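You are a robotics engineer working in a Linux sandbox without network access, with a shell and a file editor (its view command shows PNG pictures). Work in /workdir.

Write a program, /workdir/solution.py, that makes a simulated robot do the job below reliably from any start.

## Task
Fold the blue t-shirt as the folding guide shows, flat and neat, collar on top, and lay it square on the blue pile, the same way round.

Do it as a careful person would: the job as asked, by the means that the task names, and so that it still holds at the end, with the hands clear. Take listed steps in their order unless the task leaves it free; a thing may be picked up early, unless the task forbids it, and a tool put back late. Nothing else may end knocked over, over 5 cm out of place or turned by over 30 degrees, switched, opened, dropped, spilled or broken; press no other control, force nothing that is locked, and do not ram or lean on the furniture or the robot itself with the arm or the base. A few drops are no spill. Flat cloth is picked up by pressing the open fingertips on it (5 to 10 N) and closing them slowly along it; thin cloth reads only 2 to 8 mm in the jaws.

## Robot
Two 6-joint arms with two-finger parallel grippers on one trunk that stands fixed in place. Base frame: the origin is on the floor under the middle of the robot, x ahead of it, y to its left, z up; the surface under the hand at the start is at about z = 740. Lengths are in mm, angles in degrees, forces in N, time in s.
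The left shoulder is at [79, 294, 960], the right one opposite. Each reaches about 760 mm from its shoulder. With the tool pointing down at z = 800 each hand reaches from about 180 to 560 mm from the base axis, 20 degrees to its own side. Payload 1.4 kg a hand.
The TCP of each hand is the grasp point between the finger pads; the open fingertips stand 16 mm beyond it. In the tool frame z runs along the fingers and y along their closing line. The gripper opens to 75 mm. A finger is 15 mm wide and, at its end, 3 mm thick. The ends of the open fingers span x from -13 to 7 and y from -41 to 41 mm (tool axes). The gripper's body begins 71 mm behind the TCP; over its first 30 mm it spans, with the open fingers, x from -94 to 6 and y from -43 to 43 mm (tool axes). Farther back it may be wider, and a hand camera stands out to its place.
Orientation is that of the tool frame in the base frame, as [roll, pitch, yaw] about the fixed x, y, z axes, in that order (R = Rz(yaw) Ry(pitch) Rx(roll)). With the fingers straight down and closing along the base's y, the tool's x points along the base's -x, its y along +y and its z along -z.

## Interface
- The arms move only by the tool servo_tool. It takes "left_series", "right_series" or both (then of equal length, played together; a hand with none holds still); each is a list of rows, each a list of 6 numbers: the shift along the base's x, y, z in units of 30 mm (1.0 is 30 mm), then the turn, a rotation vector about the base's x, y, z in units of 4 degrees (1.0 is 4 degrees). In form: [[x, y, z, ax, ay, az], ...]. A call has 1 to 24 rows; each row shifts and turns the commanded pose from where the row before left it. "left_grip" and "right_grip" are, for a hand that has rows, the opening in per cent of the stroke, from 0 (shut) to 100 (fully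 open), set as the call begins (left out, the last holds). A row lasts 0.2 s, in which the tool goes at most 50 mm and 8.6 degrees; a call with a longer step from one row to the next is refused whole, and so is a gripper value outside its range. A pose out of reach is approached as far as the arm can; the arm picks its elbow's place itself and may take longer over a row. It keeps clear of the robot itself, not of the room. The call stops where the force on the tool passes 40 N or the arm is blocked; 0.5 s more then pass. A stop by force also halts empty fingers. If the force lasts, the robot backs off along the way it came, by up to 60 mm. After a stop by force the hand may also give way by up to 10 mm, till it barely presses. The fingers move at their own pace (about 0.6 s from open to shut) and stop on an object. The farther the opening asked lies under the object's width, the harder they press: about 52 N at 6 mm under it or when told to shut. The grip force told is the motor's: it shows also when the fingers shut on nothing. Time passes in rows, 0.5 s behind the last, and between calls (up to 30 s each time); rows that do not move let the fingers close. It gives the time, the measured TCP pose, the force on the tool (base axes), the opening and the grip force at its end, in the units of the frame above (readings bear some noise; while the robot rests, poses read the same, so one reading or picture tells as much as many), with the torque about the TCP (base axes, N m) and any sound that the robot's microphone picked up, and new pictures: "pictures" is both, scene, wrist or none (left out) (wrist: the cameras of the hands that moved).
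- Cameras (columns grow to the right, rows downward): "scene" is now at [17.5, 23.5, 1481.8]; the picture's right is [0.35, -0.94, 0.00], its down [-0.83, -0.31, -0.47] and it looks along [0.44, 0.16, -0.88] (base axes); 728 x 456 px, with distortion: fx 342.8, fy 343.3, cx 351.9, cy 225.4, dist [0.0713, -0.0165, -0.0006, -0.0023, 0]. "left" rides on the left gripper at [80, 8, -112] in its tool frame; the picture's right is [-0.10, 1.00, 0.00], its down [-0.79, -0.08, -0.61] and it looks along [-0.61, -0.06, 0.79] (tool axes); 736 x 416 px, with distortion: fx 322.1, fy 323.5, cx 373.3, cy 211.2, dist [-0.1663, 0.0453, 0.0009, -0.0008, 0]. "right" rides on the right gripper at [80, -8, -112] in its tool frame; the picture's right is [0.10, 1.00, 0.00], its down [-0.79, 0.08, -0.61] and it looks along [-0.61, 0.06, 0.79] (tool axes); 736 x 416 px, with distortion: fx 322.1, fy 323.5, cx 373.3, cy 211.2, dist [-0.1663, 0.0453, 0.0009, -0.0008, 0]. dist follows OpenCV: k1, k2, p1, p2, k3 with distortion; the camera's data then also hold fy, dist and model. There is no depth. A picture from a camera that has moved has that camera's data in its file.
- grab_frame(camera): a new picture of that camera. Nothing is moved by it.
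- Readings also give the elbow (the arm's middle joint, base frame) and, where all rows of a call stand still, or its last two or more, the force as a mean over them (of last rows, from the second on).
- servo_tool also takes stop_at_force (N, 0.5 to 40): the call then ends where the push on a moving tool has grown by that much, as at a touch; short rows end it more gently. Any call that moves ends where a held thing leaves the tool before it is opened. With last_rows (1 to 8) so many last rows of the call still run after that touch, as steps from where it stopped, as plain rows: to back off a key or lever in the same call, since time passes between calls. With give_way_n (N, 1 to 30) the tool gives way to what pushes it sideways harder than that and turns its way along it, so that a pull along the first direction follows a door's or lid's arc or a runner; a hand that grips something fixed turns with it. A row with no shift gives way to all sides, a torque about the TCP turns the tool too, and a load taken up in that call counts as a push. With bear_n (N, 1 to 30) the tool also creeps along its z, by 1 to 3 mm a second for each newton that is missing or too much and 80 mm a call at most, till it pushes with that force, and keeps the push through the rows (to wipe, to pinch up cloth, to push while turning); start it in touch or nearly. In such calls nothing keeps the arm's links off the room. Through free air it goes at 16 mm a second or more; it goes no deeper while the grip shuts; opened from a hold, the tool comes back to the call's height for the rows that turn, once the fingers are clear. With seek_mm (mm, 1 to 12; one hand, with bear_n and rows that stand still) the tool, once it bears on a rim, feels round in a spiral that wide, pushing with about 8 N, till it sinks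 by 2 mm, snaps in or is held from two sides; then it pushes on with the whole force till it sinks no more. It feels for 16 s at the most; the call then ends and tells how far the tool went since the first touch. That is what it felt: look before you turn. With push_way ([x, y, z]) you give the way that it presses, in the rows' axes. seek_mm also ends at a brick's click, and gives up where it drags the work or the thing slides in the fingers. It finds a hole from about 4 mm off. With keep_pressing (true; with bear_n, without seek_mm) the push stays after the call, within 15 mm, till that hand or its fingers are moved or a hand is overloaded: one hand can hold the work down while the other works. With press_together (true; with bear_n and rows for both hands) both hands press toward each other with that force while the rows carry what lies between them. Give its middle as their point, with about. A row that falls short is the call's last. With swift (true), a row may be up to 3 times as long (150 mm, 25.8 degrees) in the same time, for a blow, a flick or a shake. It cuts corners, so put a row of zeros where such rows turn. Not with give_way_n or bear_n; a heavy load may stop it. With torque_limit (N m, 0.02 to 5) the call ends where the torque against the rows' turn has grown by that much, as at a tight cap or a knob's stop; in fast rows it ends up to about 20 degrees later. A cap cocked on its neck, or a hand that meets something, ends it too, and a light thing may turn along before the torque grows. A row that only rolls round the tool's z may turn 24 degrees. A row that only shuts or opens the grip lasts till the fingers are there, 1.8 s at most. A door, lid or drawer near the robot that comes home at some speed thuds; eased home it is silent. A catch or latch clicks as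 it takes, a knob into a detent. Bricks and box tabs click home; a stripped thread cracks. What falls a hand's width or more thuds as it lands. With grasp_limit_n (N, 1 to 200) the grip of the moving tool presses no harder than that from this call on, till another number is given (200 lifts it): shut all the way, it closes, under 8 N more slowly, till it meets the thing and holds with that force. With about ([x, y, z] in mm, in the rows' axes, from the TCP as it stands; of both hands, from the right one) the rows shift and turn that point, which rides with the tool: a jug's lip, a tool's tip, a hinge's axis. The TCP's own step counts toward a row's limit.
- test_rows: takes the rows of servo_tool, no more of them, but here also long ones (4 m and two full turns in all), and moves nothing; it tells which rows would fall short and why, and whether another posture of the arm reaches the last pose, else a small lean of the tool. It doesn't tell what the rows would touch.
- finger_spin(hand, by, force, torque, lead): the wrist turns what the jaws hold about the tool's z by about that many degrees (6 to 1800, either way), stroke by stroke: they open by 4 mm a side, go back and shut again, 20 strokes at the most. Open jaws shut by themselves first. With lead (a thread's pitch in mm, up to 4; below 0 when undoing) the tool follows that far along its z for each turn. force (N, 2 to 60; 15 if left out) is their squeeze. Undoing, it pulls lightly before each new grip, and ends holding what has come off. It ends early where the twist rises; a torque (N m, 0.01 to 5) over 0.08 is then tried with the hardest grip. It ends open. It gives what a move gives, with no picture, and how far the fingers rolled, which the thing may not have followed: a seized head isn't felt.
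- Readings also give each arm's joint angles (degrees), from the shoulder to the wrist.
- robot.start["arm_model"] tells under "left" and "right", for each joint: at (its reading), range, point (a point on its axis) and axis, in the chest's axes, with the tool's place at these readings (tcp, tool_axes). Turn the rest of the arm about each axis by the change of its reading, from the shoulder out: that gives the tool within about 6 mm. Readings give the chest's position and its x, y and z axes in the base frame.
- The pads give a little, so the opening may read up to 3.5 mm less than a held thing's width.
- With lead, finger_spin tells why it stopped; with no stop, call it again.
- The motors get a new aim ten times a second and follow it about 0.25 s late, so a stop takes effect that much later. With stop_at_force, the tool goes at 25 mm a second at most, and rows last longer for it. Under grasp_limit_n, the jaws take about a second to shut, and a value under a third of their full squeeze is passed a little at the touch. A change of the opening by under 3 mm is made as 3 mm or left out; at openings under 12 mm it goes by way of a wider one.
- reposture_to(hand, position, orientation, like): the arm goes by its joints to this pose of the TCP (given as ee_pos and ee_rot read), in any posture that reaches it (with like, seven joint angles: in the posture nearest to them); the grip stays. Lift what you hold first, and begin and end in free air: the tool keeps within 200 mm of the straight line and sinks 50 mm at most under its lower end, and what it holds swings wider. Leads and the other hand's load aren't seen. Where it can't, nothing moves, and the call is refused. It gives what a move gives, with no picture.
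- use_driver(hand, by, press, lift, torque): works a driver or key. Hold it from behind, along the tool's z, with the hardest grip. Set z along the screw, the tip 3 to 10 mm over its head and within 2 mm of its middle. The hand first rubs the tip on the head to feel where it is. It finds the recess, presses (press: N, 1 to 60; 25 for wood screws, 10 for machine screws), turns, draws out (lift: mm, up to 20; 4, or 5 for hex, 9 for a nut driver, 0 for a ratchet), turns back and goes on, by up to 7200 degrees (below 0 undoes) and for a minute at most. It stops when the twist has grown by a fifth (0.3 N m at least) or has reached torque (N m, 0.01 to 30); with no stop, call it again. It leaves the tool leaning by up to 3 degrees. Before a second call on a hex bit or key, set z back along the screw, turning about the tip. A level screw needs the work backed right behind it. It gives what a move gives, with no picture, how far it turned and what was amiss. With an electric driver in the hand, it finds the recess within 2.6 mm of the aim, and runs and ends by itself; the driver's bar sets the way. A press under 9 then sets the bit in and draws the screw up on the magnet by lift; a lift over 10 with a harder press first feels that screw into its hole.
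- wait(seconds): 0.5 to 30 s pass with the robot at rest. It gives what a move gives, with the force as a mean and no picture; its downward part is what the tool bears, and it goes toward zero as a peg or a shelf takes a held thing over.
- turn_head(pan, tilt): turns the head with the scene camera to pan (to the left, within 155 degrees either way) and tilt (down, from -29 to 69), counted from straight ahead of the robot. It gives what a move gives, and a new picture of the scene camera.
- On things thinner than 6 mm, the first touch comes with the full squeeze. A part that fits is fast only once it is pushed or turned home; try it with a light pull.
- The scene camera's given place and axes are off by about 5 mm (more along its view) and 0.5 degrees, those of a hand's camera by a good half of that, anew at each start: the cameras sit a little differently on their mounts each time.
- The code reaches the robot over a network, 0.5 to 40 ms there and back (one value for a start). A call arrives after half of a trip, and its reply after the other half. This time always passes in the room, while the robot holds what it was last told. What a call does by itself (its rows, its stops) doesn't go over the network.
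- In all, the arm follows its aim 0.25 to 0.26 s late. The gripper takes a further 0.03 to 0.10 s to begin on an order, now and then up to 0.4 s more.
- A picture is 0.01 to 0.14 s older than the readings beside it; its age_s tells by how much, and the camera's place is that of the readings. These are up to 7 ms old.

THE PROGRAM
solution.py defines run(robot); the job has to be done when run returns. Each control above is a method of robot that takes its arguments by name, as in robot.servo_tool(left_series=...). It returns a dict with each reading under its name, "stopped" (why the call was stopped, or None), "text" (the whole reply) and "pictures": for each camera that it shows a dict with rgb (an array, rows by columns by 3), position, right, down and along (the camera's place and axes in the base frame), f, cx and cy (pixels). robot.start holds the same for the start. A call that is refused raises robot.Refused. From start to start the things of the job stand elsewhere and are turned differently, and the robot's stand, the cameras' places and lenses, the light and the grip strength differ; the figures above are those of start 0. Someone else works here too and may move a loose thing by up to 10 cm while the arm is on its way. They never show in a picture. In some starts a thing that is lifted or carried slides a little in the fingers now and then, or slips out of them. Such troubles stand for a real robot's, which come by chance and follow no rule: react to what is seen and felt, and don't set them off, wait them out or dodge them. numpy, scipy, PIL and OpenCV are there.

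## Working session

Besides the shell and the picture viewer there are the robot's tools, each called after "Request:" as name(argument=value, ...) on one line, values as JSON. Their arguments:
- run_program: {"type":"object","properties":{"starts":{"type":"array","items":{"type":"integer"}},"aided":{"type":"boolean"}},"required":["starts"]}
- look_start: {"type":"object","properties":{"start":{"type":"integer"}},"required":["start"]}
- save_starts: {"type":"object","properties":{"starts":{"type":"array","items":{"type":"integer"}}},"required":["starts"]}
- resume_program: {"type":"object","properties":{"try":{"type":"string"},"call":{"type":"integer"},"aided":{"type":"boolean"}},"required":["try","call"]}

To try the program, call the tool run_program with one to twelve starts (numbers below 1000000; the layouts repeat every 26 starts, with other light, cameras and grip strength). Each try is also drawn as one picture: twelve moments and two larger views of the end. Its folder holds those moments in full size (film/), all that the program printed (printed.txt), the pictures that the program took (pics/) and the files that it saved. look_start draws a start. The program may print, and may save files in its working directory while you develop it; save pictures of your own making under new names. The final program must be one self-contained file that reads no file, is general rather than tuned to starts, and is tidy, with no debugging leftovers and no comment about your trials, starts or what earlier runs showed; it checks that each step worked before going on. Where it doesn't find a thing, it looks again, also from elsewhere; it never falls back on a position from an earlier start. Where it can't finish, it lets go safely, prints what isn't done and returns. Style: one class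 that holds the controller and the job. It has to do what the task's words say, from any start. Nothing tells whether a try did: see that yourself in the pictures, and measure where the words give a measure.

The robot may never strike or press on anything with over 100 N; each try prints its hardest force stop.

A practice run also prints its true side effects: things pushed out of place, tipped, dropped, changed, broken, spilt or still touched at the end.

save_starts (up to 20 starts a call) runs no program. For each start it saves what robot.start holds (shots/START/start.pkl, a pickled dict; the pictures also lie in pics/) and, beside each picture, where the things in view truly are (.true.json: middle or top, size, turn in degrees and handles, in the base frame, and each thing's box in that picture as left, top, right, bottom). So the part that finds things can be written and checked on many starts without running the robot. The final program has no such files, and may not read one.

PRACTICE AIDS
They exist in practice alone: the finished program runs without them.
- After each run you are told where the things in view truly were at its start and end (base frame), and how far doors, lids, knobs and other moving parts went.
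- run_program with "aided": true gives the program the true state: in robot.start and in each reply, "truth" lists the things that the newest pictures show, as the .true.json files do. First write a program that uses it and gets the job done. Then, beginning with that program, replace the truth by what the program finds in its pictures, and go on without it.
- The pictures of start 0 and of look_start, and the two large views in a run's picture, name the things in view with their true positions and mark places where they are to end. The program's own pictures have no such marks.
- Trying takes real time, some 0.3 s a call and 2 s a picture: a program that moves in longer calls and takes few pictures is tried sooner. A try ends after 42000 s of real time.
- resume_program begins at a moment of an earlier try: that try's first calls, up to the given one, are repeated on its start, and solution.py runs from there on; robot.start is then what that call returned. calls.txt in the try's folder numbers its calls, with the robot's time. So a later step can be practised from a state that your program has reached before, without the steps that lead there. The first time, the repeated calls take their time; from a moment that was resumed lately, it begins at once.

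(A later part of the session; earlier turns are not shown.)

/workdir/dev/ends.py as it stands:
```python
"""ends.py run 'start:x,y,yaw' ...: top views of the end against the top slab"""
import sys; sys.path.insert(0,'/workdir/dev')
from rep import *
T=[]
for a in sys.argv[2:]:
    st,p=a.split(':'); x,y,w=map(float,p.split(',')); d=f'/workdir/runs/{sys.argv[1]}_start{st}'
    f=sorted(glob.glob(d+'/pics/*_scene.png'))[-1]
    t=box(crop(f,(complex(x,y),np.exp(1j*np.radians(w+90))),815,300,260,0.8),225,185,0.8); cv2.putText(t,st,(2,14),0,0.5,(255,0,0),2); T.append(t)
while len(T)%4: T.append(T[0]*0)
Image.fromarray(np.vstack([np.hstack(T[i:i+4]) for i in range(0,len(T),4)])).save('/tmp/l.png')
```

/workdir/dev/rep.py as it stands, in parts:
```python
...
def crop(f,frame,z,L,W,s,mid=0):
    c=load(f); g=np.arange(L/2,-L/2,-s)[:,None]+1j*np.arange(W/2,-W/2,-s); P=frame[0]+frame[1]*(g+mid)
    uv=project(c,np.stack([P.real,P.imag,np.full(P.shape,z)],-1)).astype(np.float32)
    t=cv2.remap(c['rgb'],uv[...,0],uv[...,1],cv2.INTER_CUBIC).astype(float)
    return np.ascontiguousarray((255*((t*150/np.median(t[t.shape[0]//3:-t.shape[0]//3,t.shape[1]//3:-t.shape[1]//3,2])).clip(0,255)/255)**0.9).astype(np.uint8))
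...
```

Request:
run_program(starts=[910,911,912,913,914,915,916,917,918,919,920,921])

```text
start 910: the program ran to its end; ended at 232 s after 164 calls; force stops 0; side effects: none; picture: runs/083_start910/film.png
truly, at the start (base frame, mm): blue t-shirt middle [562.0, 113.0, 742.0], its own corners (two of the hem, then the upper outer ends) [[316.0, -32.0, 742.0], [347.0, 300.0, 742.0], [700.0, 354.0, 743.0], [653.0, -149.0, 743.0]], the middle of its top edge [764.0, 95.0, 742.0], 100% lying open; folded blue t-shirt middle [414.0, -334.0, 792.0], turned -110.0 degrees; folded blue t-shirt middle [413.0, -345.0, 771.0], turned -109.0 degrees; folded blue t-shirt middle [420.0, -339.0, 750.0], turned -112.0 degrees
truly, at the end (base frame, mm): blue t-shirt middle [398.0, -320.0, 817.0], its own corners (two of the hem, then the upper outer ends) [[494.0, -326.0, 807.0], [451.0, -383.0, 811.0], [444.0, -312.0, 815.0], [430.0, -378.0, 821.0]], the middle of its top edge [507.0, -369.0, 804.0], 29% lying open; folded blue t-shirt middle [410.0, -325.0, 792.0], turned -112.0 degrees; folded blue t-shirt middle [410.0, -333.0, 771.0], turned -111.0 degrees; folded blue t-shirt middle [417.0, -332.0, 750.0], turned -111.0 degrees

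start 911: the program ran to its end; ended at 178 s after 136 calls; force stops 0; side effects: none; picture: runs/083_start911/film.png
truly, at the start (base frame, mm): blue t-shirt middle [520.0, 117.0, 742.0], its own corners (two of the hem, then the upper outer ends) [[339.0, -103.0, 742.0], [253.0, 218.0, 742.0], [565.0, 391.0, 743.0], [696.0, -97.0, 743.0]], the middle of its top edge [715.0, 170.0, 742.0], 100% lying open; folded blue t-shirt middle [438.0, -241.0, 792.0], turned -85.0 degrees; folded blue t-shirt middle [444.0, -244.0, 771.0], turned -84.0 degrees; folded blue t-shirt middle [450.0, -240.0, 750.0], turned -87.0 degrees
truly, at the end (base frame, mm): blue t-shirt middle [424.0, -244.0, 815.0], its own corners (two of the hem, then the upper outer ends) [[512.0, -172.0, 808.0], [518.0, -282.0, 807.0], [452.0, -199.0, 815.0], [438.0, -255.0, 807.0]], the middle of its top edge [542.0, -234.0, 804.0], 29% lying open

start 912: the program ran to its end; ended at 240 s after 178 calls; force stops 0; side effects: none; picture: runs/083_start912/film.png
truly, at the start (base frame, mm): blue t-shirt middle [412.0, -55.0, 742.0], its own corners (two of the hem, then the upper outer ends) [[192.0, -237.0, 742.0], [169.0, 95.0, 742.0], [509.0, 204.0, 743.0], [543.0, -299.0, 743.0]], the middle of its top edge [614.0, -42.0, 742.0], 100% lying open; folded blue t-shirt middle [481.0, -470.0, 792.0], turned -91.0 degrees; folded blue t-shirt middle [484.0, -478.0, 771.0], turned -90.0 degrees; folded blue t-shirt middle [490.0, -474.0, 750.0], turned -93.0 degrees
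truly, at the end (base frame, mm): blue t-shirt middle [462.0, -448.0, 815.0], its own corners (two of the hem, then the upper outer ends) [[568.0, -405.0, 811.0], [524.0, -491.0, 811.0], [512.0, -402.0, 825.0], [500.0, -508.0, 821.0]], the middle of its top edge [591.0, -455.0, 804.0], 28% lying open; folded blue t-shirt middle [482.0, -453.0, 792.0], turned -92.0 degrees; folded blue t-shirt middle [485.0, -459.0, 771.0], turned -92.0 degrees; folded blue t-shirt middle [500.0, -460.0, 750.0], turned -91.0 degrees

start 913: the program ran to its end; ended at 203 s after 142 calls; force stops 0; side effects: none; picture: runs/083_start913/film.png
truly, at the start (base frame, mm): blue t-shirt middle [442.0, 167.0, 742.0], its own corners (two of the hem, then the upper outer ends) [[234.0, -28.0, 742.0], [191.0, 302.0, 742.0], [523.0, 432.0, 743.0], [589.0, -68.0, 743.0]], the middle of its top edge [643.0, 193.0, 742.0], 100% lying open; folded blue t-shirt middle [318.0, -203.0, 792.0], turned -85.0 degrees; folded blue t-shirt middle [324.0, -205.0, 771.0], turned -84.0 degrees; folded blue t-shirt middle [329.0, -201.0, 750.0], turned -86.0 degrees
truly, at the end (base frame, mm): blue t-shirt middle [300.0, -206.0, 816.0], its own corners (two of the hem, then the upper outer ends) [[387.0, -135.0, 806.0], [383.0, -245.0, 807.0], [320.0, -148.0, 818.0], [351.0, -253.0, 825.0]], the middle of its top edge [421.0, -202.0, 804.0], 28% lying open; folded blue t-shirt middle [317.0, -203.0, 792.0], turned -85.0 degrees; folded blue t-shirt middle [324.0, -205.0, 771.0], turned -84.0 degrees; folded blue t-shirt middle [329.0, -201.0, 750.0], turned -86.0 degrees

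start 914: the program ran to its end; ended at 259 s after 187 calls; force stops 0; side effects: none; picture: runs/083_start914/film.png
truly, at the start (base frame, mm): blue t-shirt middle [510.0, 69.0, 742.0], its own corners (two of the hem, then the upper outer ends) [[289.0, -112.0, 742.0], [268.0, 220.0, 742.0], [608.0, 328.0, 743.0], [639.0, -176.0, 743.0]], the middle of its top edge [712.0, 81.0, 742.0], 100% lying open; folded blue t-shirt middle [449.0, -331.0, 792.0], turned -65.0 degrees; folded blue t-shirt middle [455.0, -340.0, 771.0], turned -64.0 degrees; folded blue t-shirt middle [458.0, -331.0, 750.0], turned -67.0 degrees
truly, at the end (base frame, mm): blue t-shirt middle [443.0, -328.0, 813.0], its own corners (two of the hem, then the upper outer ends) [[496.0, -187.0, 783.0], [534.0, -357.0, 810.0], [491.0, -305.0, 813.0], [522.0, -249.0, 805.0]], the middle of its top edge [556.0, -309.0, 804.0], 32% lying open; folded blue t-shirt middle [447.0, -318.0, 792.0], turned -71.0 degrees; folded blue t-shirt middle [453.0, -323.0, 771.0], turned -70.0 degrees; folded blue t-shirt middle [458.0, -320.0, 750.0], turned -70.0 degrees
The job is not finished: the shirt did not come to lie square on the pile

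start 915: the program ran to its end; ended at 229 s after 164 calls; force stops 0; side effects: none; picture: runs/083_start915/film.png
truly, at the start (base frame, mm): blue t-shirt middle [442.0, -58.0, 742.0], its own corners (two of the hem, then the upper outer ends) [[219.0, -236.0, 742.0], [202.0, 96.0, 742.0], [543.0, 199.0, 743.0], [567.0, -301.0, 756.0]], the middle of its top edge [644.0, -48.0, 742.0], 100% lying open; folded blue t-shirt middle [490.0, -410.0, 792.0], turned -68.0 degrees; folded blue t-shirt middle [496.0, -416.0, 771.0], turned -67.0 degrees; folded blue t-shirt middle [499.0, -407.0, 750.0], turned -70.0 degrees
truly, at the end (base frame, mm): blue t-shirt middle [471.0, -405.0, 817.0], its own corners (two of the hem, then the upper outer ends) [[552.0, -349.0, 807.0], [548.0, -407.0, 809.0], [496.0, -331.0, 826.0], [512.0, -445.0, 819.0]], the middle of its top edge [587.0, -372.0, 804.0], 27% lying open; folded blue t-shirt middle [492.0, -397.0, 792.0], turned -76.0 degrees; folded blue t-shirt middle [497.0, -400.0, 771.0], turned -73.0 degrees; folded blue t-shirt middle [500.0, -398.0, 750.0], turned -74.0 degrees

start 916: the program ran to its end; ended at 230 s after 165 calls; force stops 0; side effects: none; picture: runs/083_start916/film.png
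truly, at the start (base frame, mm): blue t-shirt middle [492.0, -24.0, 742.0], its own corners (two of the hem, then the upper outer ends) [[278.0, -213.0, 742.0], [245.0, 119.0, 742.0], [582.0, 238.0, 743.0], [631.0, -264.0, 743.0]], the middle of its top edge [694.0, -4.0, 742.0], 100% lying open; folded blue t-shirt middle [490.0, -494.0, 792.0], turned -93.0 degrees; folded blue t-shirt middle [493.0, -503.0, 771.0], turned -92.0 degrees; folded blue t-shirt middle [499.0, -499.0, 750.0], turned -94.0 degrees
truly, at the end (base frame, mm): blue t-shirt middle [457.0, -491.0, 816.0], its own corners (two of the hem, then the upper outer ends) [[537.0, -469.0, 808.0], [519.0, -546.0, 808.0], [508.0, -475.0, 815.0], [488.0, -547.0, 824.0]], the middle of its top edge [579.0, -505.0, 804.0], 30% lying open; folded blue t-shirt middle [475.0, -497.0, 792.0], turned -100.0 degrees; folded blue t-shirt middle [478.0, -510.0, 771.0], turned -99.0 degrees; folded blue t-shirt middle [480.0, -510.0, 750.0], turned -100.0 degrees

start 917: the program ran to its end; ended at 241 s after 160 calls; force stops 0; side effects: none; picture: runs/083_start917/film.png
truly, at the start (base frame, mm): blue t-shirt middle [429.0, 80.0, 742.0], its own corners (two of the hem, then the upper outer ends) [[204.0, -97.0, 742.0], [190.0, 236.0, 742.0], [532.0, 337.0, 743.0], [554.0, -167.0, 743.0]], the middle of its top edge [631.0, 89.0, 742.0], 100% lying open; folded blue t-shirt middle [377.0, -356.0, 792.0], turned -104.0 degrees; folded blue t-shirt middle [378.0, -366.0, 771.0], turned -103.0 degrees; folded blue t-shirt middle [384.0, -359.0, 750.0], turned -105.0 degrees
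truly, at the end (base frame, mm): blue t-shirt middle [351.0, -352.0, 816.0], its own corners (two of the hem, then the upper outer ends) [[437.0, -344.0, 805.0], [431.0, -409.0, 809.0], [400.0, -304.0, 827.0], [380.0, -425.0, 816.0]], the middle of its top edge [466.0, -393.0, 804.0], 28% lying open; folded blue t-shirt middle [376.0, -359.0, 792.0], turned -108.0 degrees; folded blue t-shirt middle [376.0, -366.0, 771.0], turned -107.0 degrees; folded blue t-shirt middle [383.0, -365.0, 750.0], turned -106.0 degrees

start 918: the program ran to its end; ended at 266 s after 182 calls; force stops 0; side effects: none; picture: runs/083_start918/film.png
truly, at the start (base frame, mm): blue t-shirt middle [425.0, 12.0, 742.0], its own corners (two of the hem, then the upper outer ends) [[172.0, -121.0, 742.0], [219.0, 209.0, 742.0], [573.0, 245.0, 743.0], [503.0, -254.0, 743.0]], the middle of its top edge [625.0, -17.0, 742.0], 100% lying open; folded blue t-shirt middle [400.0, -483.0, 792.0], turned -119.0 degrees; folded blue t-shirt middle [398.0, -487.0, 771.0], turned -118.0 degrees; folded blue t-shirt middle [405.0, -483.0, 750.0], turned -120.0 degrees
truly, at the end (base frame, mm): blue t-shirt middle [365.0, -469.0, 818.0], its own corners (two of the hem, then the upper outer ends) [[456.0, -500.0, 808.0], [404.0, -543.0, 807.0], [419.0, -445.0, 818.0], [375.0, -528.0, 820.0]], the middle of its top edge [461.0, -543.0, 804.0], 28% lying open; folded blue t-shirt middle [383.0, -478.0, 792.0], turned -126.0 degrees; folded blue t-shirt middle [382.0, -481.0, 771.0], turned -125.0 degrees; folded blue t-shirt middle [387.0, -482.0, 750.0], turned -124.0 degrees

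start 919: the program ran to its end; ended at 300 s after 203 calls; force stops 0; side effects: none; picture: runs/083_start919/film.png
truly, at the start (base frame, mm): blue t-shirt middle [496.0, -63.0, 742.0], its own corners (two of the hem, then the upper outer ends) [[271.0, -238.0, 742.0], [258.0, 94.0, 742.0], [600.0, 194.0, 743.0], [620.0, -311.0, 743.0]], the middle of its top edge [698.0, -55.0, 742.0], 100% lying open; folded blue t-shirt middle [330.0, -359.0, 792.0], turned -99.0 degrees; folded blue t-shirt middle [332.0, -368.0, 771.0], turned -98.0 degrees; folded blue t-shirt middle [338.0, -365.0, 750.0], turned -100.0 degrees
truly, at the end (base frame, mm): blue t-shirt middle [314.0, -360.0, 817.0], its own corners (two of the hem, then the upper outer ends) [[429.0, -316.0, 807.0], [349.0, -413.0, 808.0], [345.0, -339.0, 813.0], [362.0, -411.0, 803.0]], the middle of its top edge [437.0, -382.0, 804.0], 29% lying open; folded blue t-shirt middle [336.0, -366.0, 792.0], turned -96.0 degrees; folded blue t-shirt middle [341.0, -372.0, 771.0], turned -95.0 degrees; folded blue t-shirt middle [348.0, -369.0, 750.0], turned -94.0 degrees

start 920: the program ran to its end; ended at 268 s after 182 calls; force stops 0; side effects: none; picture: runs/083_start920/film.png
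truly, at the start (base frame, mm): blue t-shirt middle [424.0, 65.0, 742.0], its own corners (two of the hem, then the upper outer ends) [[218.0, -132.0, 742.0], [172.0, 198.0, 742.0], [503.0, 331.0, 743.0], [571.0, -169.0, 743.0]], the middle of its top edge [625.0, 93.0, 742.0], 100% lying open; folded blue t-shirt middle [292.0, -367.0, 792.0], turned -91.0 degrees; folded blue t-shirt middle [296.0, -374.0, 771.0], turned -89.0 degrees; folded blue t-shirt middle [301.0, -370.0, 750.0], turned -92.0 degrees
truly, at the end (base frame, mm): blue t-shirt middle [285.0, -372.0, 815.0], its own corners (two of the hem, then the upper outer ends) [[370.0, -321.0, 807.0], [368.0, -405.0, 811.0], [321.0, -301.0, 819.0], [318.0, -441.0, 818.0]], the middle of its top edge [407.0, -359.0, 804.0], 28% lying open; folded blue t-shirt middle [304.0, -366.0, 792.0], turned -91.0 degrees; folded blue t-shirt middle [308.0, -373.0, 771.0], turned -90.0 degrees; folded blue t-shirt middle [313.0, -371.0, 750.0], turned -90.0 degrees

start 921: the program ran to its end; ended at 203 s after 152 calls; force stops 0; side effects: none; picture: runs/083_start921/film.png
truly, at the start (base frame, mm): blue t-shirt middle [480.0, 39.0, 742.0], its own corners (two of the hem, then the upper outer ends) [[244.0, -123.0, 742.0], [251.0, 210.0, 742.0], [600.0, 289.0, 743.0], [589.0, -216.0, 743.0]], the middle of its top edge [682.0, 35.0, 742.0], 100% lying open; folded blue t-shirt middle [410.0, -320.0, 792.0], turned -84.0 degrees; folded blue t-shirt middle [416.0, -321.0, 771.0], turned -83.0 degrees; folded blue t-shirt middle [421.0, -315.0, 750.0], turned -85.0 degrees
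truly, at the end (base frame, mm): blue t-shirt middle [392.0, -327.0, 816.0], its own corners (two of the hem, then the upper outer ends) [[482.0, -292.0, 807.0], [479.0, -370.0, 810.0], [450.0, -282.0, 820.0], [428.0, -373.0, 823.0]], the middle of its top edge [511.0, -327.0, 804.0], 28% lying open; folded blue t-shirt middle [408.0, -330.0, 792.0], turned -88.0 degrees; folded blue t-shirt middle [414.0, -333.0, 771.0], turned -87.0 degrees; folded blue t-shirt middle [421.0, -329.0, 750.0], turned -86.0 degrees
```

```bash
cd /workdir/dev; python3 ends.py 083 910:410,-325,-112 911:438,-241,-85 912:482,-453,-92 913:317,-203,-85 914:447,-318,-71 915:492,-397,-76 916:475,-497,-100 917:376,-359,-108 918:383,-478,-126 919:336,-366,-96 920:304,-366,-91 921:408,-330,-88
```

```text
(no output)
```

View /tmp/l.png

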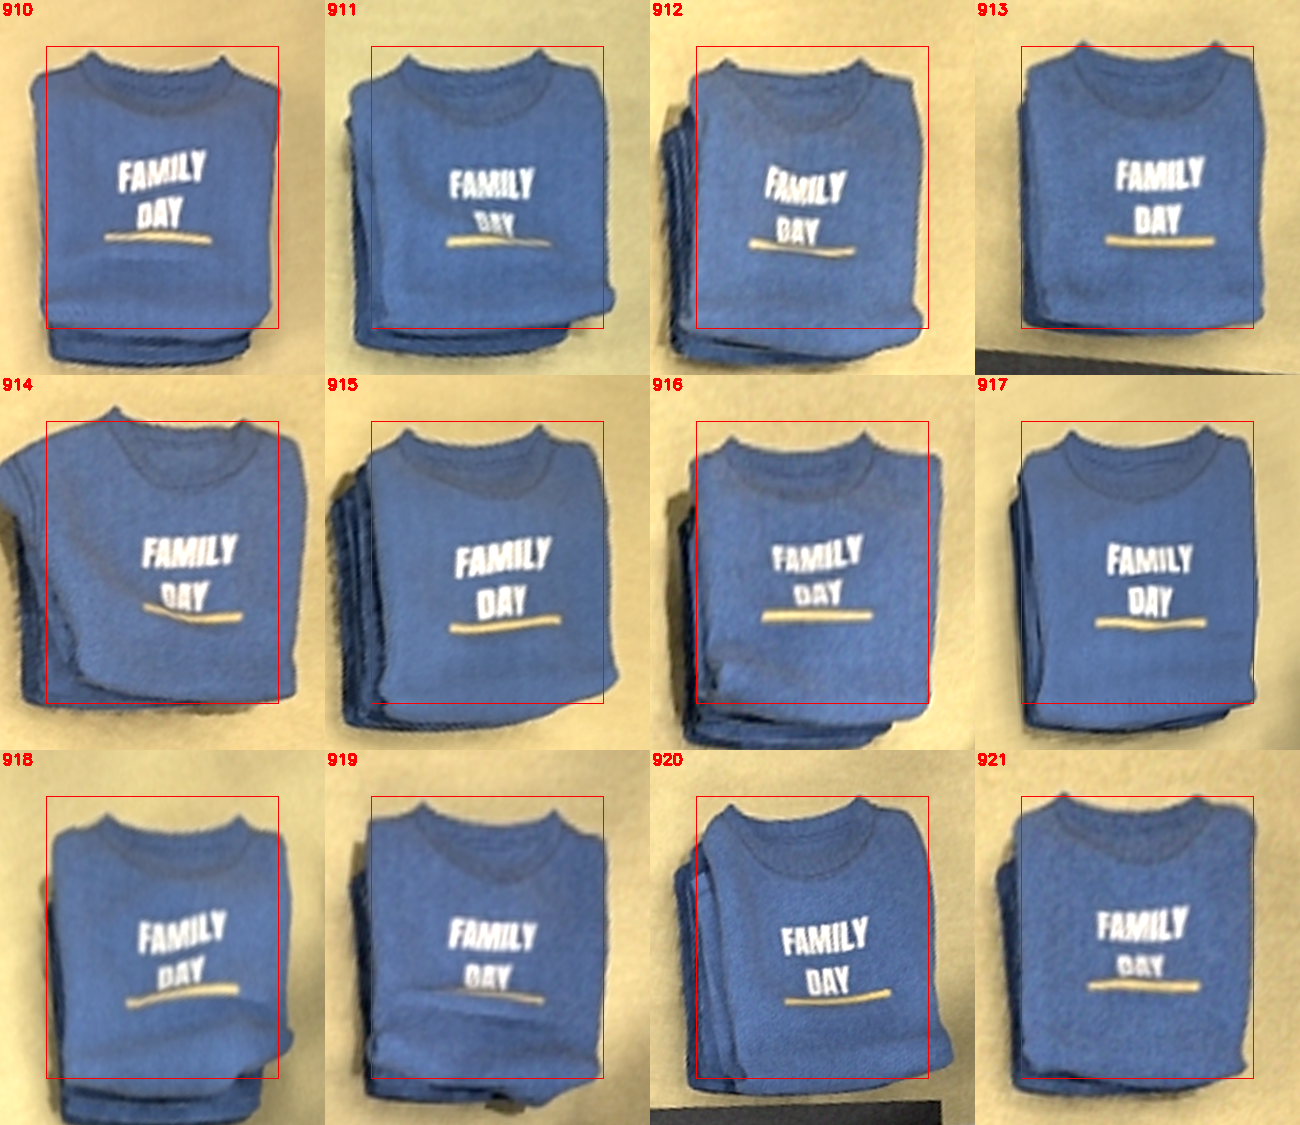

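```bash
cd /workdir/dev && cat ua.py; cat ul.py; ls ../runs/083_start914/pics/*scene.png | xargs -n1 basename | tr '\n' ' '; python3 ua.py ../runs/083_start914
```

```text
"""ua.py dirs: stage views of runs without log: after left side, strip, packet, spun packet"""
import sys,pickle; sys.path.insert(0,'/workdir/dev')
from rep import *
ns={}; exec(open('/workdir/dev/core.py').read()+open('/workdir/dev/acts.py').read(),ns)
class R:
    start=pickle.load(open('/workdir/shots/0/start.pkl','rb'))
    def grab_frame(s,camera): return {'pictures':{'scene':load(s.f)}}
rows=[]
for d in sys.argv[1:]:
    r=R(); b=ns['ShirtFolder'](r)
    fs=sorted(glob.glob(d+'/pics/*.png')); both=sorted({f[:-9] for f in fs if f.endswith('_left.png') and f[:-9]+'_right.png' in fs and '000_' not in f})
    S=[f for f in fs if f.endswith('scene.png')]
    r.f=S[2]; b.look(); b.find_shirt(); h=b.shirt[1]
    st=[f for f in S if f<both[0]][-1]; pk=[f for f in S if f>both[0]][1]; sp=[f for f in S if f<both[-1]][-1]
    T=[]
    r.f=st; b.see_packet(h); T.append(box(crop(st,b.packet.frame,743,480,260,1.5),440,180,1.5))
    for f,hh in((pk,h),(sp,-1)):
        r.f=f; b.see_packet(hh); T.append(box(crop(f,b.packet.frame,750,320,250,1),220,180,1))
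    t=np.ascontiguousarray(np.hstack(T)); cv2.putText(t,d[-3:],(2,14),0,0.5,(255,0,0),2); rows.append(t)
if len(rows)%2: rows.append(rows[0]*0)
Image.fromarray(np.vstack([np.hstack(rows[i:i+2]) for i in range(0,len(rows),2)])).save('/tmp/l.png')
"""ul.py dirs: what an un-aided run saw while laying"""
import sys,glob,os,importlib.util
from rep import *
from types import SimpleNamespace as NS
sp=importlib.util.spec_from_file_location('sol','/workdir/solution.py'); m=importlib.util.module_from_spec(sp); sp.loader.exec_module(m)
rows=[]
for d in sys.argv[1:]:
    s=m.ShirtFolder.__new__(m.ShirtFolder); s.pile=None; s.pile_height=60; s.uppermost=0j,1
    num=lambda f:int(os.path.basename(f)[:3])
    n=max(map(num,glob.glob(d+'/pics/*_left.png'))); F=sorted(glob.glob(d+'/pics/*_scene.png')); cur=[None]
    s.robot=NS(grab_frame=lambda camera:{'pictures':{'scene':load(cur[0])}})
    cur[0]=[f for f in F if num(f)<n][-1]; s.look(); P=s.pile; bare=s.view(s.scene.picture,65).edge; out=[]; T=[]
    for f in [f for f in F if num(f)>n][:9]:
        cur[0]=f; r=s.collar_miss(bare)
        if r==(0,0,0): break
        out.append('%d:%d,%d,%d'%(num(f),*r)); T.append(box(crop(f,P,805,300,280,1.7),225,185,1.7))
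    print(d[-3:],'%d,%d %d'%(P[0].real,P[0].imag,np.angle(P[1],deg=True)),*out)
    T=(T+[T[0]*0]*9)[:9]; t=np.ascontiguousarray(np.hstack(T)); cv2.putText(t,d[-3:],(2,14),0,0.5,(255,0,0),2); rows.append(t)
Image.fromarray(np.vstack(rows[:7])).save('/tmp/a.png')
000_scene.png 002_scene.png 003_scene.png 021_scene.png 036_scene.png 044_scene.png 062_scene.png 074_scene.png 082_scene.png 101_scene.png 103_scene.png 108_scene.png 123_scene.png 137_scene.png 153_scene.png 154_scene.png 176_scene.png 181_scene.png 183_scene.png 185_scene.png 187_scene.png 189_scene.png 191_scene.png 193_scene.png 197_scene.png 198_scene.png 212_scene.png 
```

View /tmp/a.png

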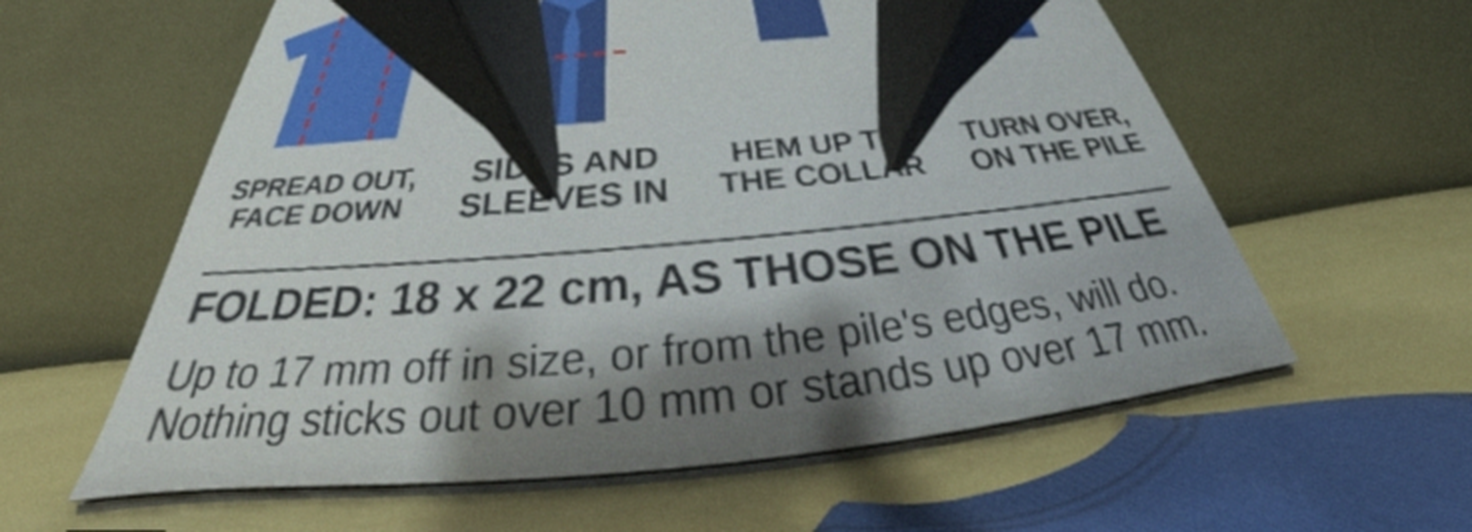

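```bash
cd /workdir/dev && python3 ua.py ../runs/083_start{914,920,918,919}; python3 ul.py ../runs/083_start{914,920,918,919,912,916}; sed -n 135,175p ../runs/083_start914/calls.txt | tr '\n' ';' | cut -c1-900; ls ../runs/083_start914/pics/*left.png | xargs -n1 basename | tr '\n' ' '
```

```text
914 404,-190 8 176:13,-1,-14 181:11,7,-4 183:10,1,-9 185:10,0,-9 187:7,1,-8 189:4,3,-8 191:2,4,-7 193:2,4,-6 197:2,4,-6
920 324,-197 -5 180:5,-5,-5 182:6,-6,-5 184:7,-5,-1 186:2,-2,1 188:-1,-2,2 192:-1,-2,3 193:-1,-2,3
918 406,-176 1 183:3,-6,-4 185:-2,-6,-4 187:-3,-4,-3 191:-2,-4,-3 192:-2,-4,-3
919 322,-195 -3 206:8,7,3 208:8,3,-1 210:1,1,-4 212:-1,1,-4 216:-1,1,-4 217:-1,1,-4
912 424,-189 14 174:11,1,-3 176:8,0,2 178:7,0,2 180:2,-1,-2 185:2,0,-1 186:2,0,-1
916 455,-200 11 162:6,5,4 164:7,0,2 166:0,-2,1 168:0,-1,1 173:-1,0,1 174:-1,0,1
135 184.7 s servo_tool;136 185.4 s servo_tool;137 186.1 s servo_tool;138 186.9 s servo_tool;139 187.6 s servo_tool;140 188.3 s servo_tool;141 189.1 s servo_tool;142 189.8 s servo_tool;143 190.6 s servo_tool;144 191.7 s servo_tool;145 192.5 s servo_tool;146 193.2 s servo_tool;147 194.9 s servo_tool;148 195.9 s servo_tool;149 198.7 s servo_tool;150 201.9 s servo_tool;151 205.4 s servo_tool;152 205.5 s grab_frame;153 209.7 s servo_tool;154 210.6 s servo_tool;155 211.5 s servo_tool;156 215.2 s servo_tool;157 215.2 s grab_frame;158 216.8 s servo_tool;159 216.8 s grab_frame;160 218.4 s servo_tool;161 218.5 s grab_frame;162 220.0 s servo_tool;163 220.1 s grab_frame;164 221.4 s servo_tool;165 221.4 s grab_frame;166 222.8 s servo_tool;167 222.8 s grab_frame;168 224.2 s servo_tool;169 224.2 s grab_frame;170 230.4 s servo_tool;171 231.1 s servo_tool;172 235.3 s servo_tool;173 235.3 s grab_frame;174
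000_left.png 004_left.png 022_left.png 083_left.png 155_left.png 
```

View /tmp/l.png

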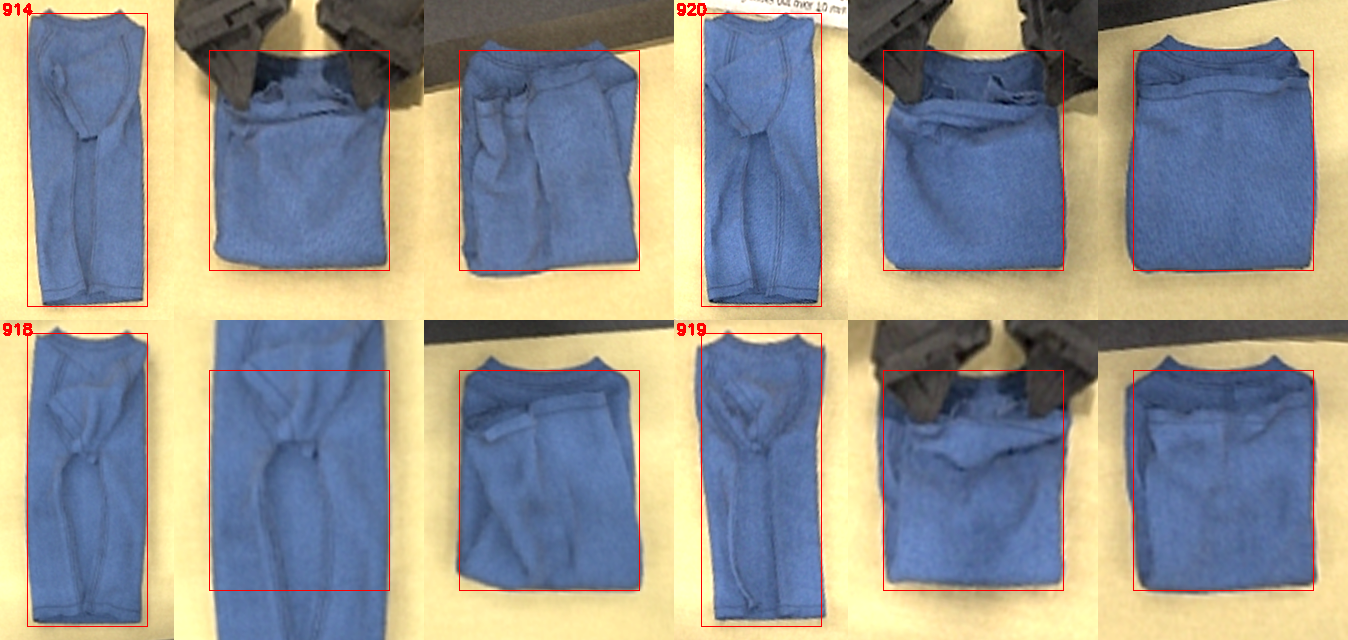

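View /tmp/a.png

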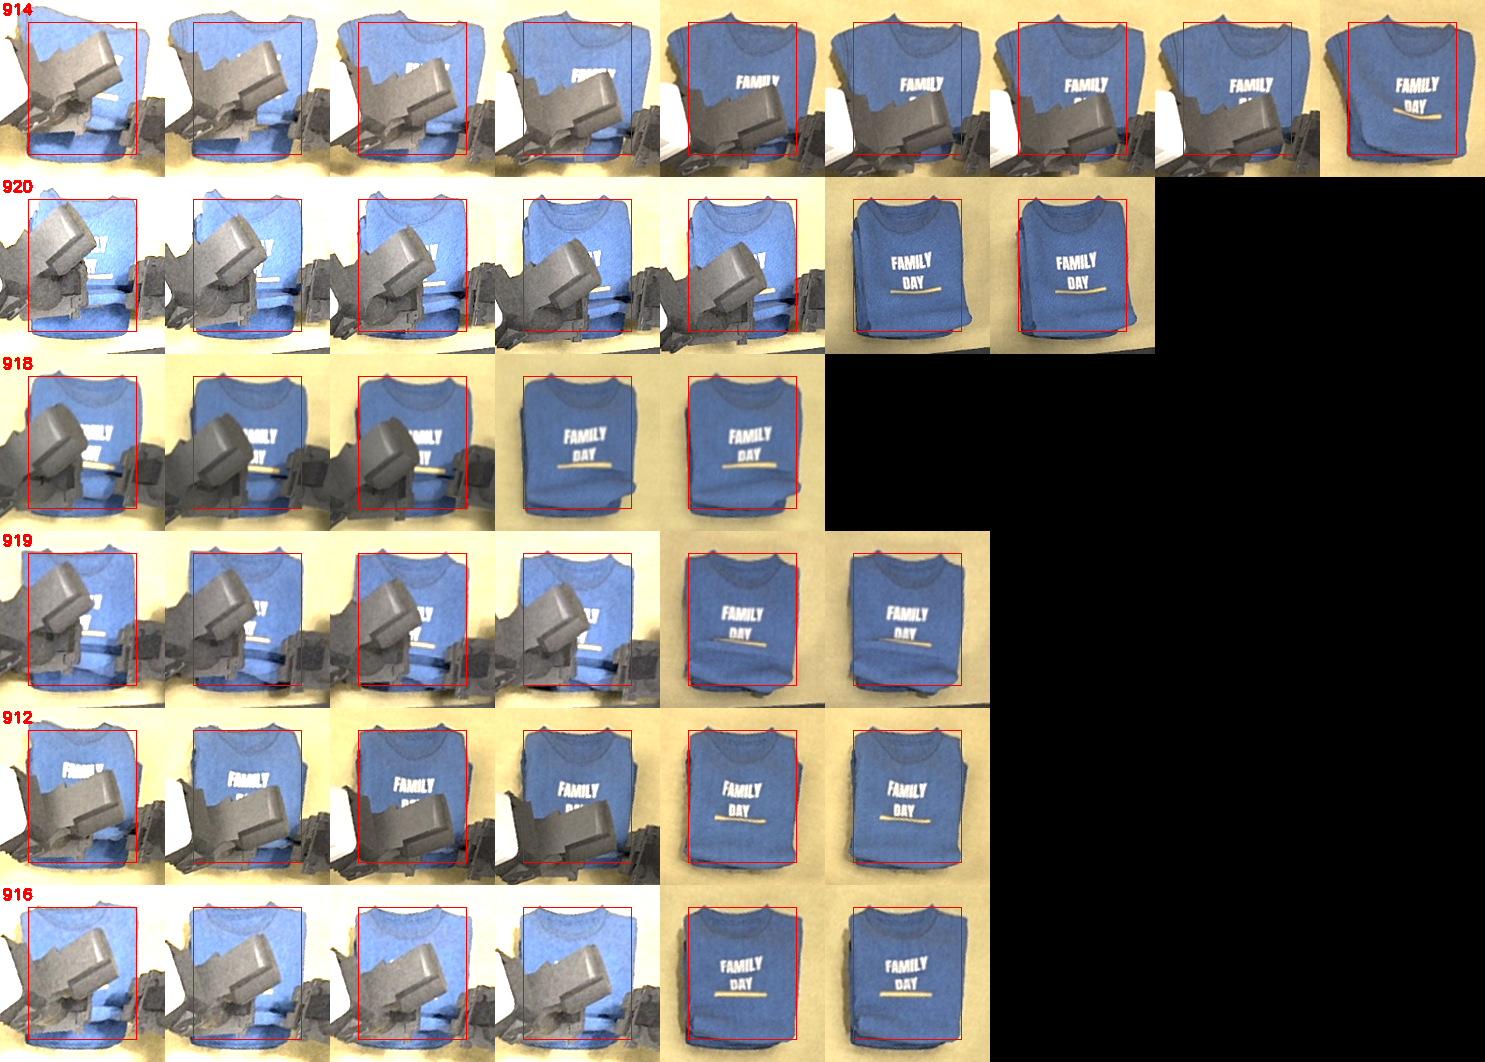

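```bash
cd /workdir/dev && ls ../runs/083_start914/film; cat > /tmp/v.py <<'EOF'
import sys; sys.path.insert(0,'/workdir/dev')
from rep import *
d='/workdir/runs/083_start914/pics/'
T=[crop(d+'%s_scene.png'%n,(c,1),750,380,340,1) for n,c in (('103',560+70j),('108',560+70j),('123',380+120j),('137',340+120j))]
a=np.hstack(T)
w=np.hstack([np.array(Image.open(d+'155_%s.png'%h).convert('RGB').resize((680,384))) for h in ('left','right')])
Image.fromarray(np.vstack([a,w])).save('/tmp/a.png')
EOF
python3 /tmp/v.py
```

```text
00_0s.png
01_23s.png
02_46s.png
03_71s.png
04_90s.png
05_118s.png
06_143s.png
07_178s.png
08_205s.png
09_223s.png
10_236s.png
11_259s.png
```

View /tmp/a.png

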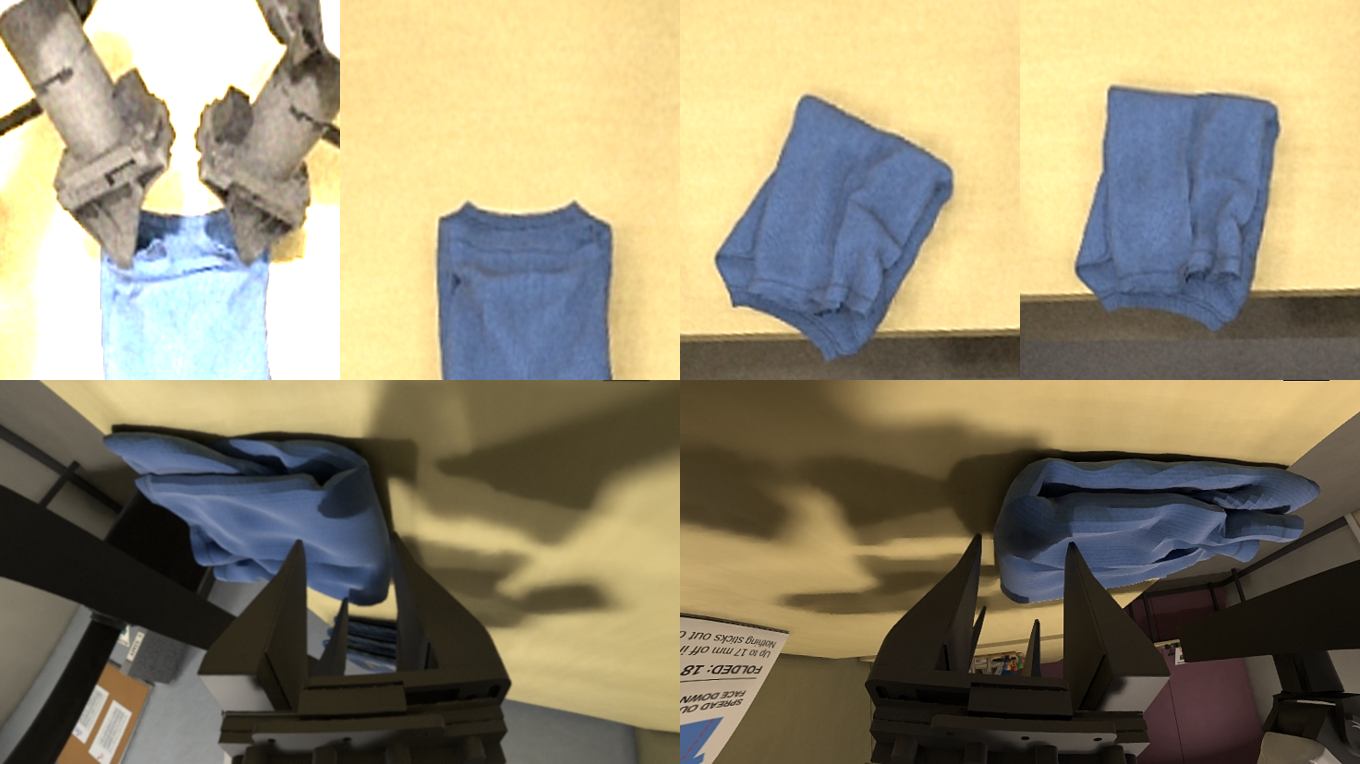

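```bash
cd /workdir/dev && for d in ../runs/080_*; do echo "${d: -3} $(grep -m1 '^packet' $d/log.txt | cut -c8-) || $(sed -n '/STAGE turn_round/,/STAGE shift_pile/p' $d/log.txt | grep -B1 -m1 'turn_round.press' | sed -E 's/^[0-9]+ [a-z_.]+ l t//; s/ w .*//' | tr '\n' ' ') || $(sed -n '/STAGE turn_round/,/STAGE shift_pile/p' $d/log.txt | grep -m1 '^packet' | cut -c8-)"; done | tr -s ' '; cat pks.py
```

```text
884 442,129 -4deg (213+173j) || 138.7 [443.5 127.9 765.8] off [ 1.1 -1.2 5.4] F [-1.9, 0.6, 6.6] cop 22 145.0 [329.9 114. 763.1] off [ 6.4 -10.5 2.7] F [0.0, 1.0, 8.7] cop -28 || 340,135 164deg (223+172j)
886 431,-54 4deg (213+179j) || 175.3 [433. -45.7 764.3] off [1.5 3.7 2.7] F [2.0, -0.7, 6.3] cop -27 181.5 [331.9 131.7 761.5] off [ 6.7 -5.6 -0.9] F [-0.3, -1.3, 7.1] cop 11 || 327,128 157deg (220+181j)
888 439,46 1deg (216+170j) || 130.4 [441. 46.9 759.7] off [1.1 0.4 3.3] F [1.5, -2.3, 7.2] cop 11 136.7 [330.1 119.8 760.2] off [ 8.4 -13.5 3.8] F [0.0, 0.3, 8.7] cop -34 || 328,122 171deg (228+171j)
890 440,-36 7deg (222+181j) || 129.6 [442.6 -31.6 764.5] off [ 1.4 -0.2 2.5] F [-1.1, 0.0, 5.5] cop 22 135.9 [329.8 126.7 758.9] off [ 5.6 -9.9 -3.8] F [0.3, -1.5, 8.6] cop 12 || 322,117 163deg (230+182j)
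892 435,28 -10deg (219+171j) || 132.9 [434.5 27.8 775.3] off [-0.9 -1.1 3.7] F [-0.7, 0.0, 5.9] cop -18 141.7 [325.5 124.3 771.8] off [ 3.8 -10.2 0.2] F [0.2, -0.4, 5.5] cop 28 || 320,119 166deg (229+172j)
898 438,151 -1deg (212+173j) || 136.7 [438.6 152. 774.2] off [-0.4 0.6 4.6] F [-1.3, -0.8, 5.6] cop -25 142.9 [321.9 117.7 769.8] off [ 3.5 -3.9 0.2] F [-1.0, 0.1, 6.9] cop 14 || 311,120 -176deg (225+172j)
900 433,68 -0deg (211+180j) || 142.8 [432.6 68.8 776.3] off [-0.9 0. 2.6] F [-2.8, 0.7, 6.1] cop -15 149.1 [324.6 125. 775. ] off [ 4.8 -6.8 1.3] F [0.7, -1.6, 6.4] cop 29 || 322,132 165deg (221+179j)
902 425,95 5deg (215+186j) || 120.5 [417.9 95.9 769.6] off [-7.1 -0. 3.5] F [-2.9, 0.0, 6.0] cop 5 126.8 [315.5 125.1 770.9] off [-3.1 -4.1 4.8] F [-1.8, 0.0, 5.9] cop 18 || 306,124 180deg (225+184j)
903 437,-90 -3deg (213+174j) || 149.2 [437.4 -84.1 765. ] off [ 0. -0.7 3.3] F [-1.3, 2.2, 6.2] cop 9 155.5 [331.6 125.7 762.2] off [ 5.8 -11.9 -1.1] F [1.7, -1.3, 7.8] cop 6 || 325,115 147deg (222+177j)
905 431,17 3deg (212+177j) || 118.1 [431.5 18.9 767. ] off [-0.2 1.4 3. ] F [-0.4, -0.2, 5.6] cop 7 124.3 [324.9 128.8 763.7] off [ 2.4 -6.5 -0.3] F [0.7, -1.1, 6.2] cop 21 || 326,127 -178deg (223+177j)
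906 438,-16 10deg (208+175j) || 118.6 [439.4 -12.3 770.2] off [0.1 1.2 1.9] F [-2.8, 1.8, 5.7] cop -26 124.8 [331.7 126.5 764.7] off [ 8.1 -9.7 -4. ] F [-0.6, -0.7, 8.8] cop -9 || 342,132 161deg (217+174j)
907 422,36 -1deg (217+181j) || 164.6 [424. 39.1 765.1] off [1.2 2.5 4.6] F [-2.2, 0.0, 6.7] cop 2 170.9 [327.9 127.7 764. ] off [ 5.9 -7.1 3.5] F [-0.3, 0.3, 6.8] cop -14 || 332,127 171deg (226+184j)
"""pks.py out dirs: packet after the hem fold and after each turn"""
import sys; sys.path.insert(0,'/workdir/dev')
from rep import *
T=[]
for d in sys.argv[2:]:
    L=[l for l in looks(d) if 'packet' in l and l['stage'] in('fold_hem','turn_round')]
    if len(L)<2: continue
    r=np.ascontiguousarray(np.hstack([crop(l['f'],fr(l['packet']),750,270,230,1.4) for l in (L[0],L[-1])])); cv2.putText(r,d[-3:]+' x%d'%(len(L)-1),(2,12),0,0.45,(255,0,0),1); T.append(r)
T+=[T[0]*0]*(-len(T)%4)
Image.fromarray(np.vstack([np.hstack(T[i:i+4]) for i in range(0,len(T),4)])).save(sys.argv[1])
```

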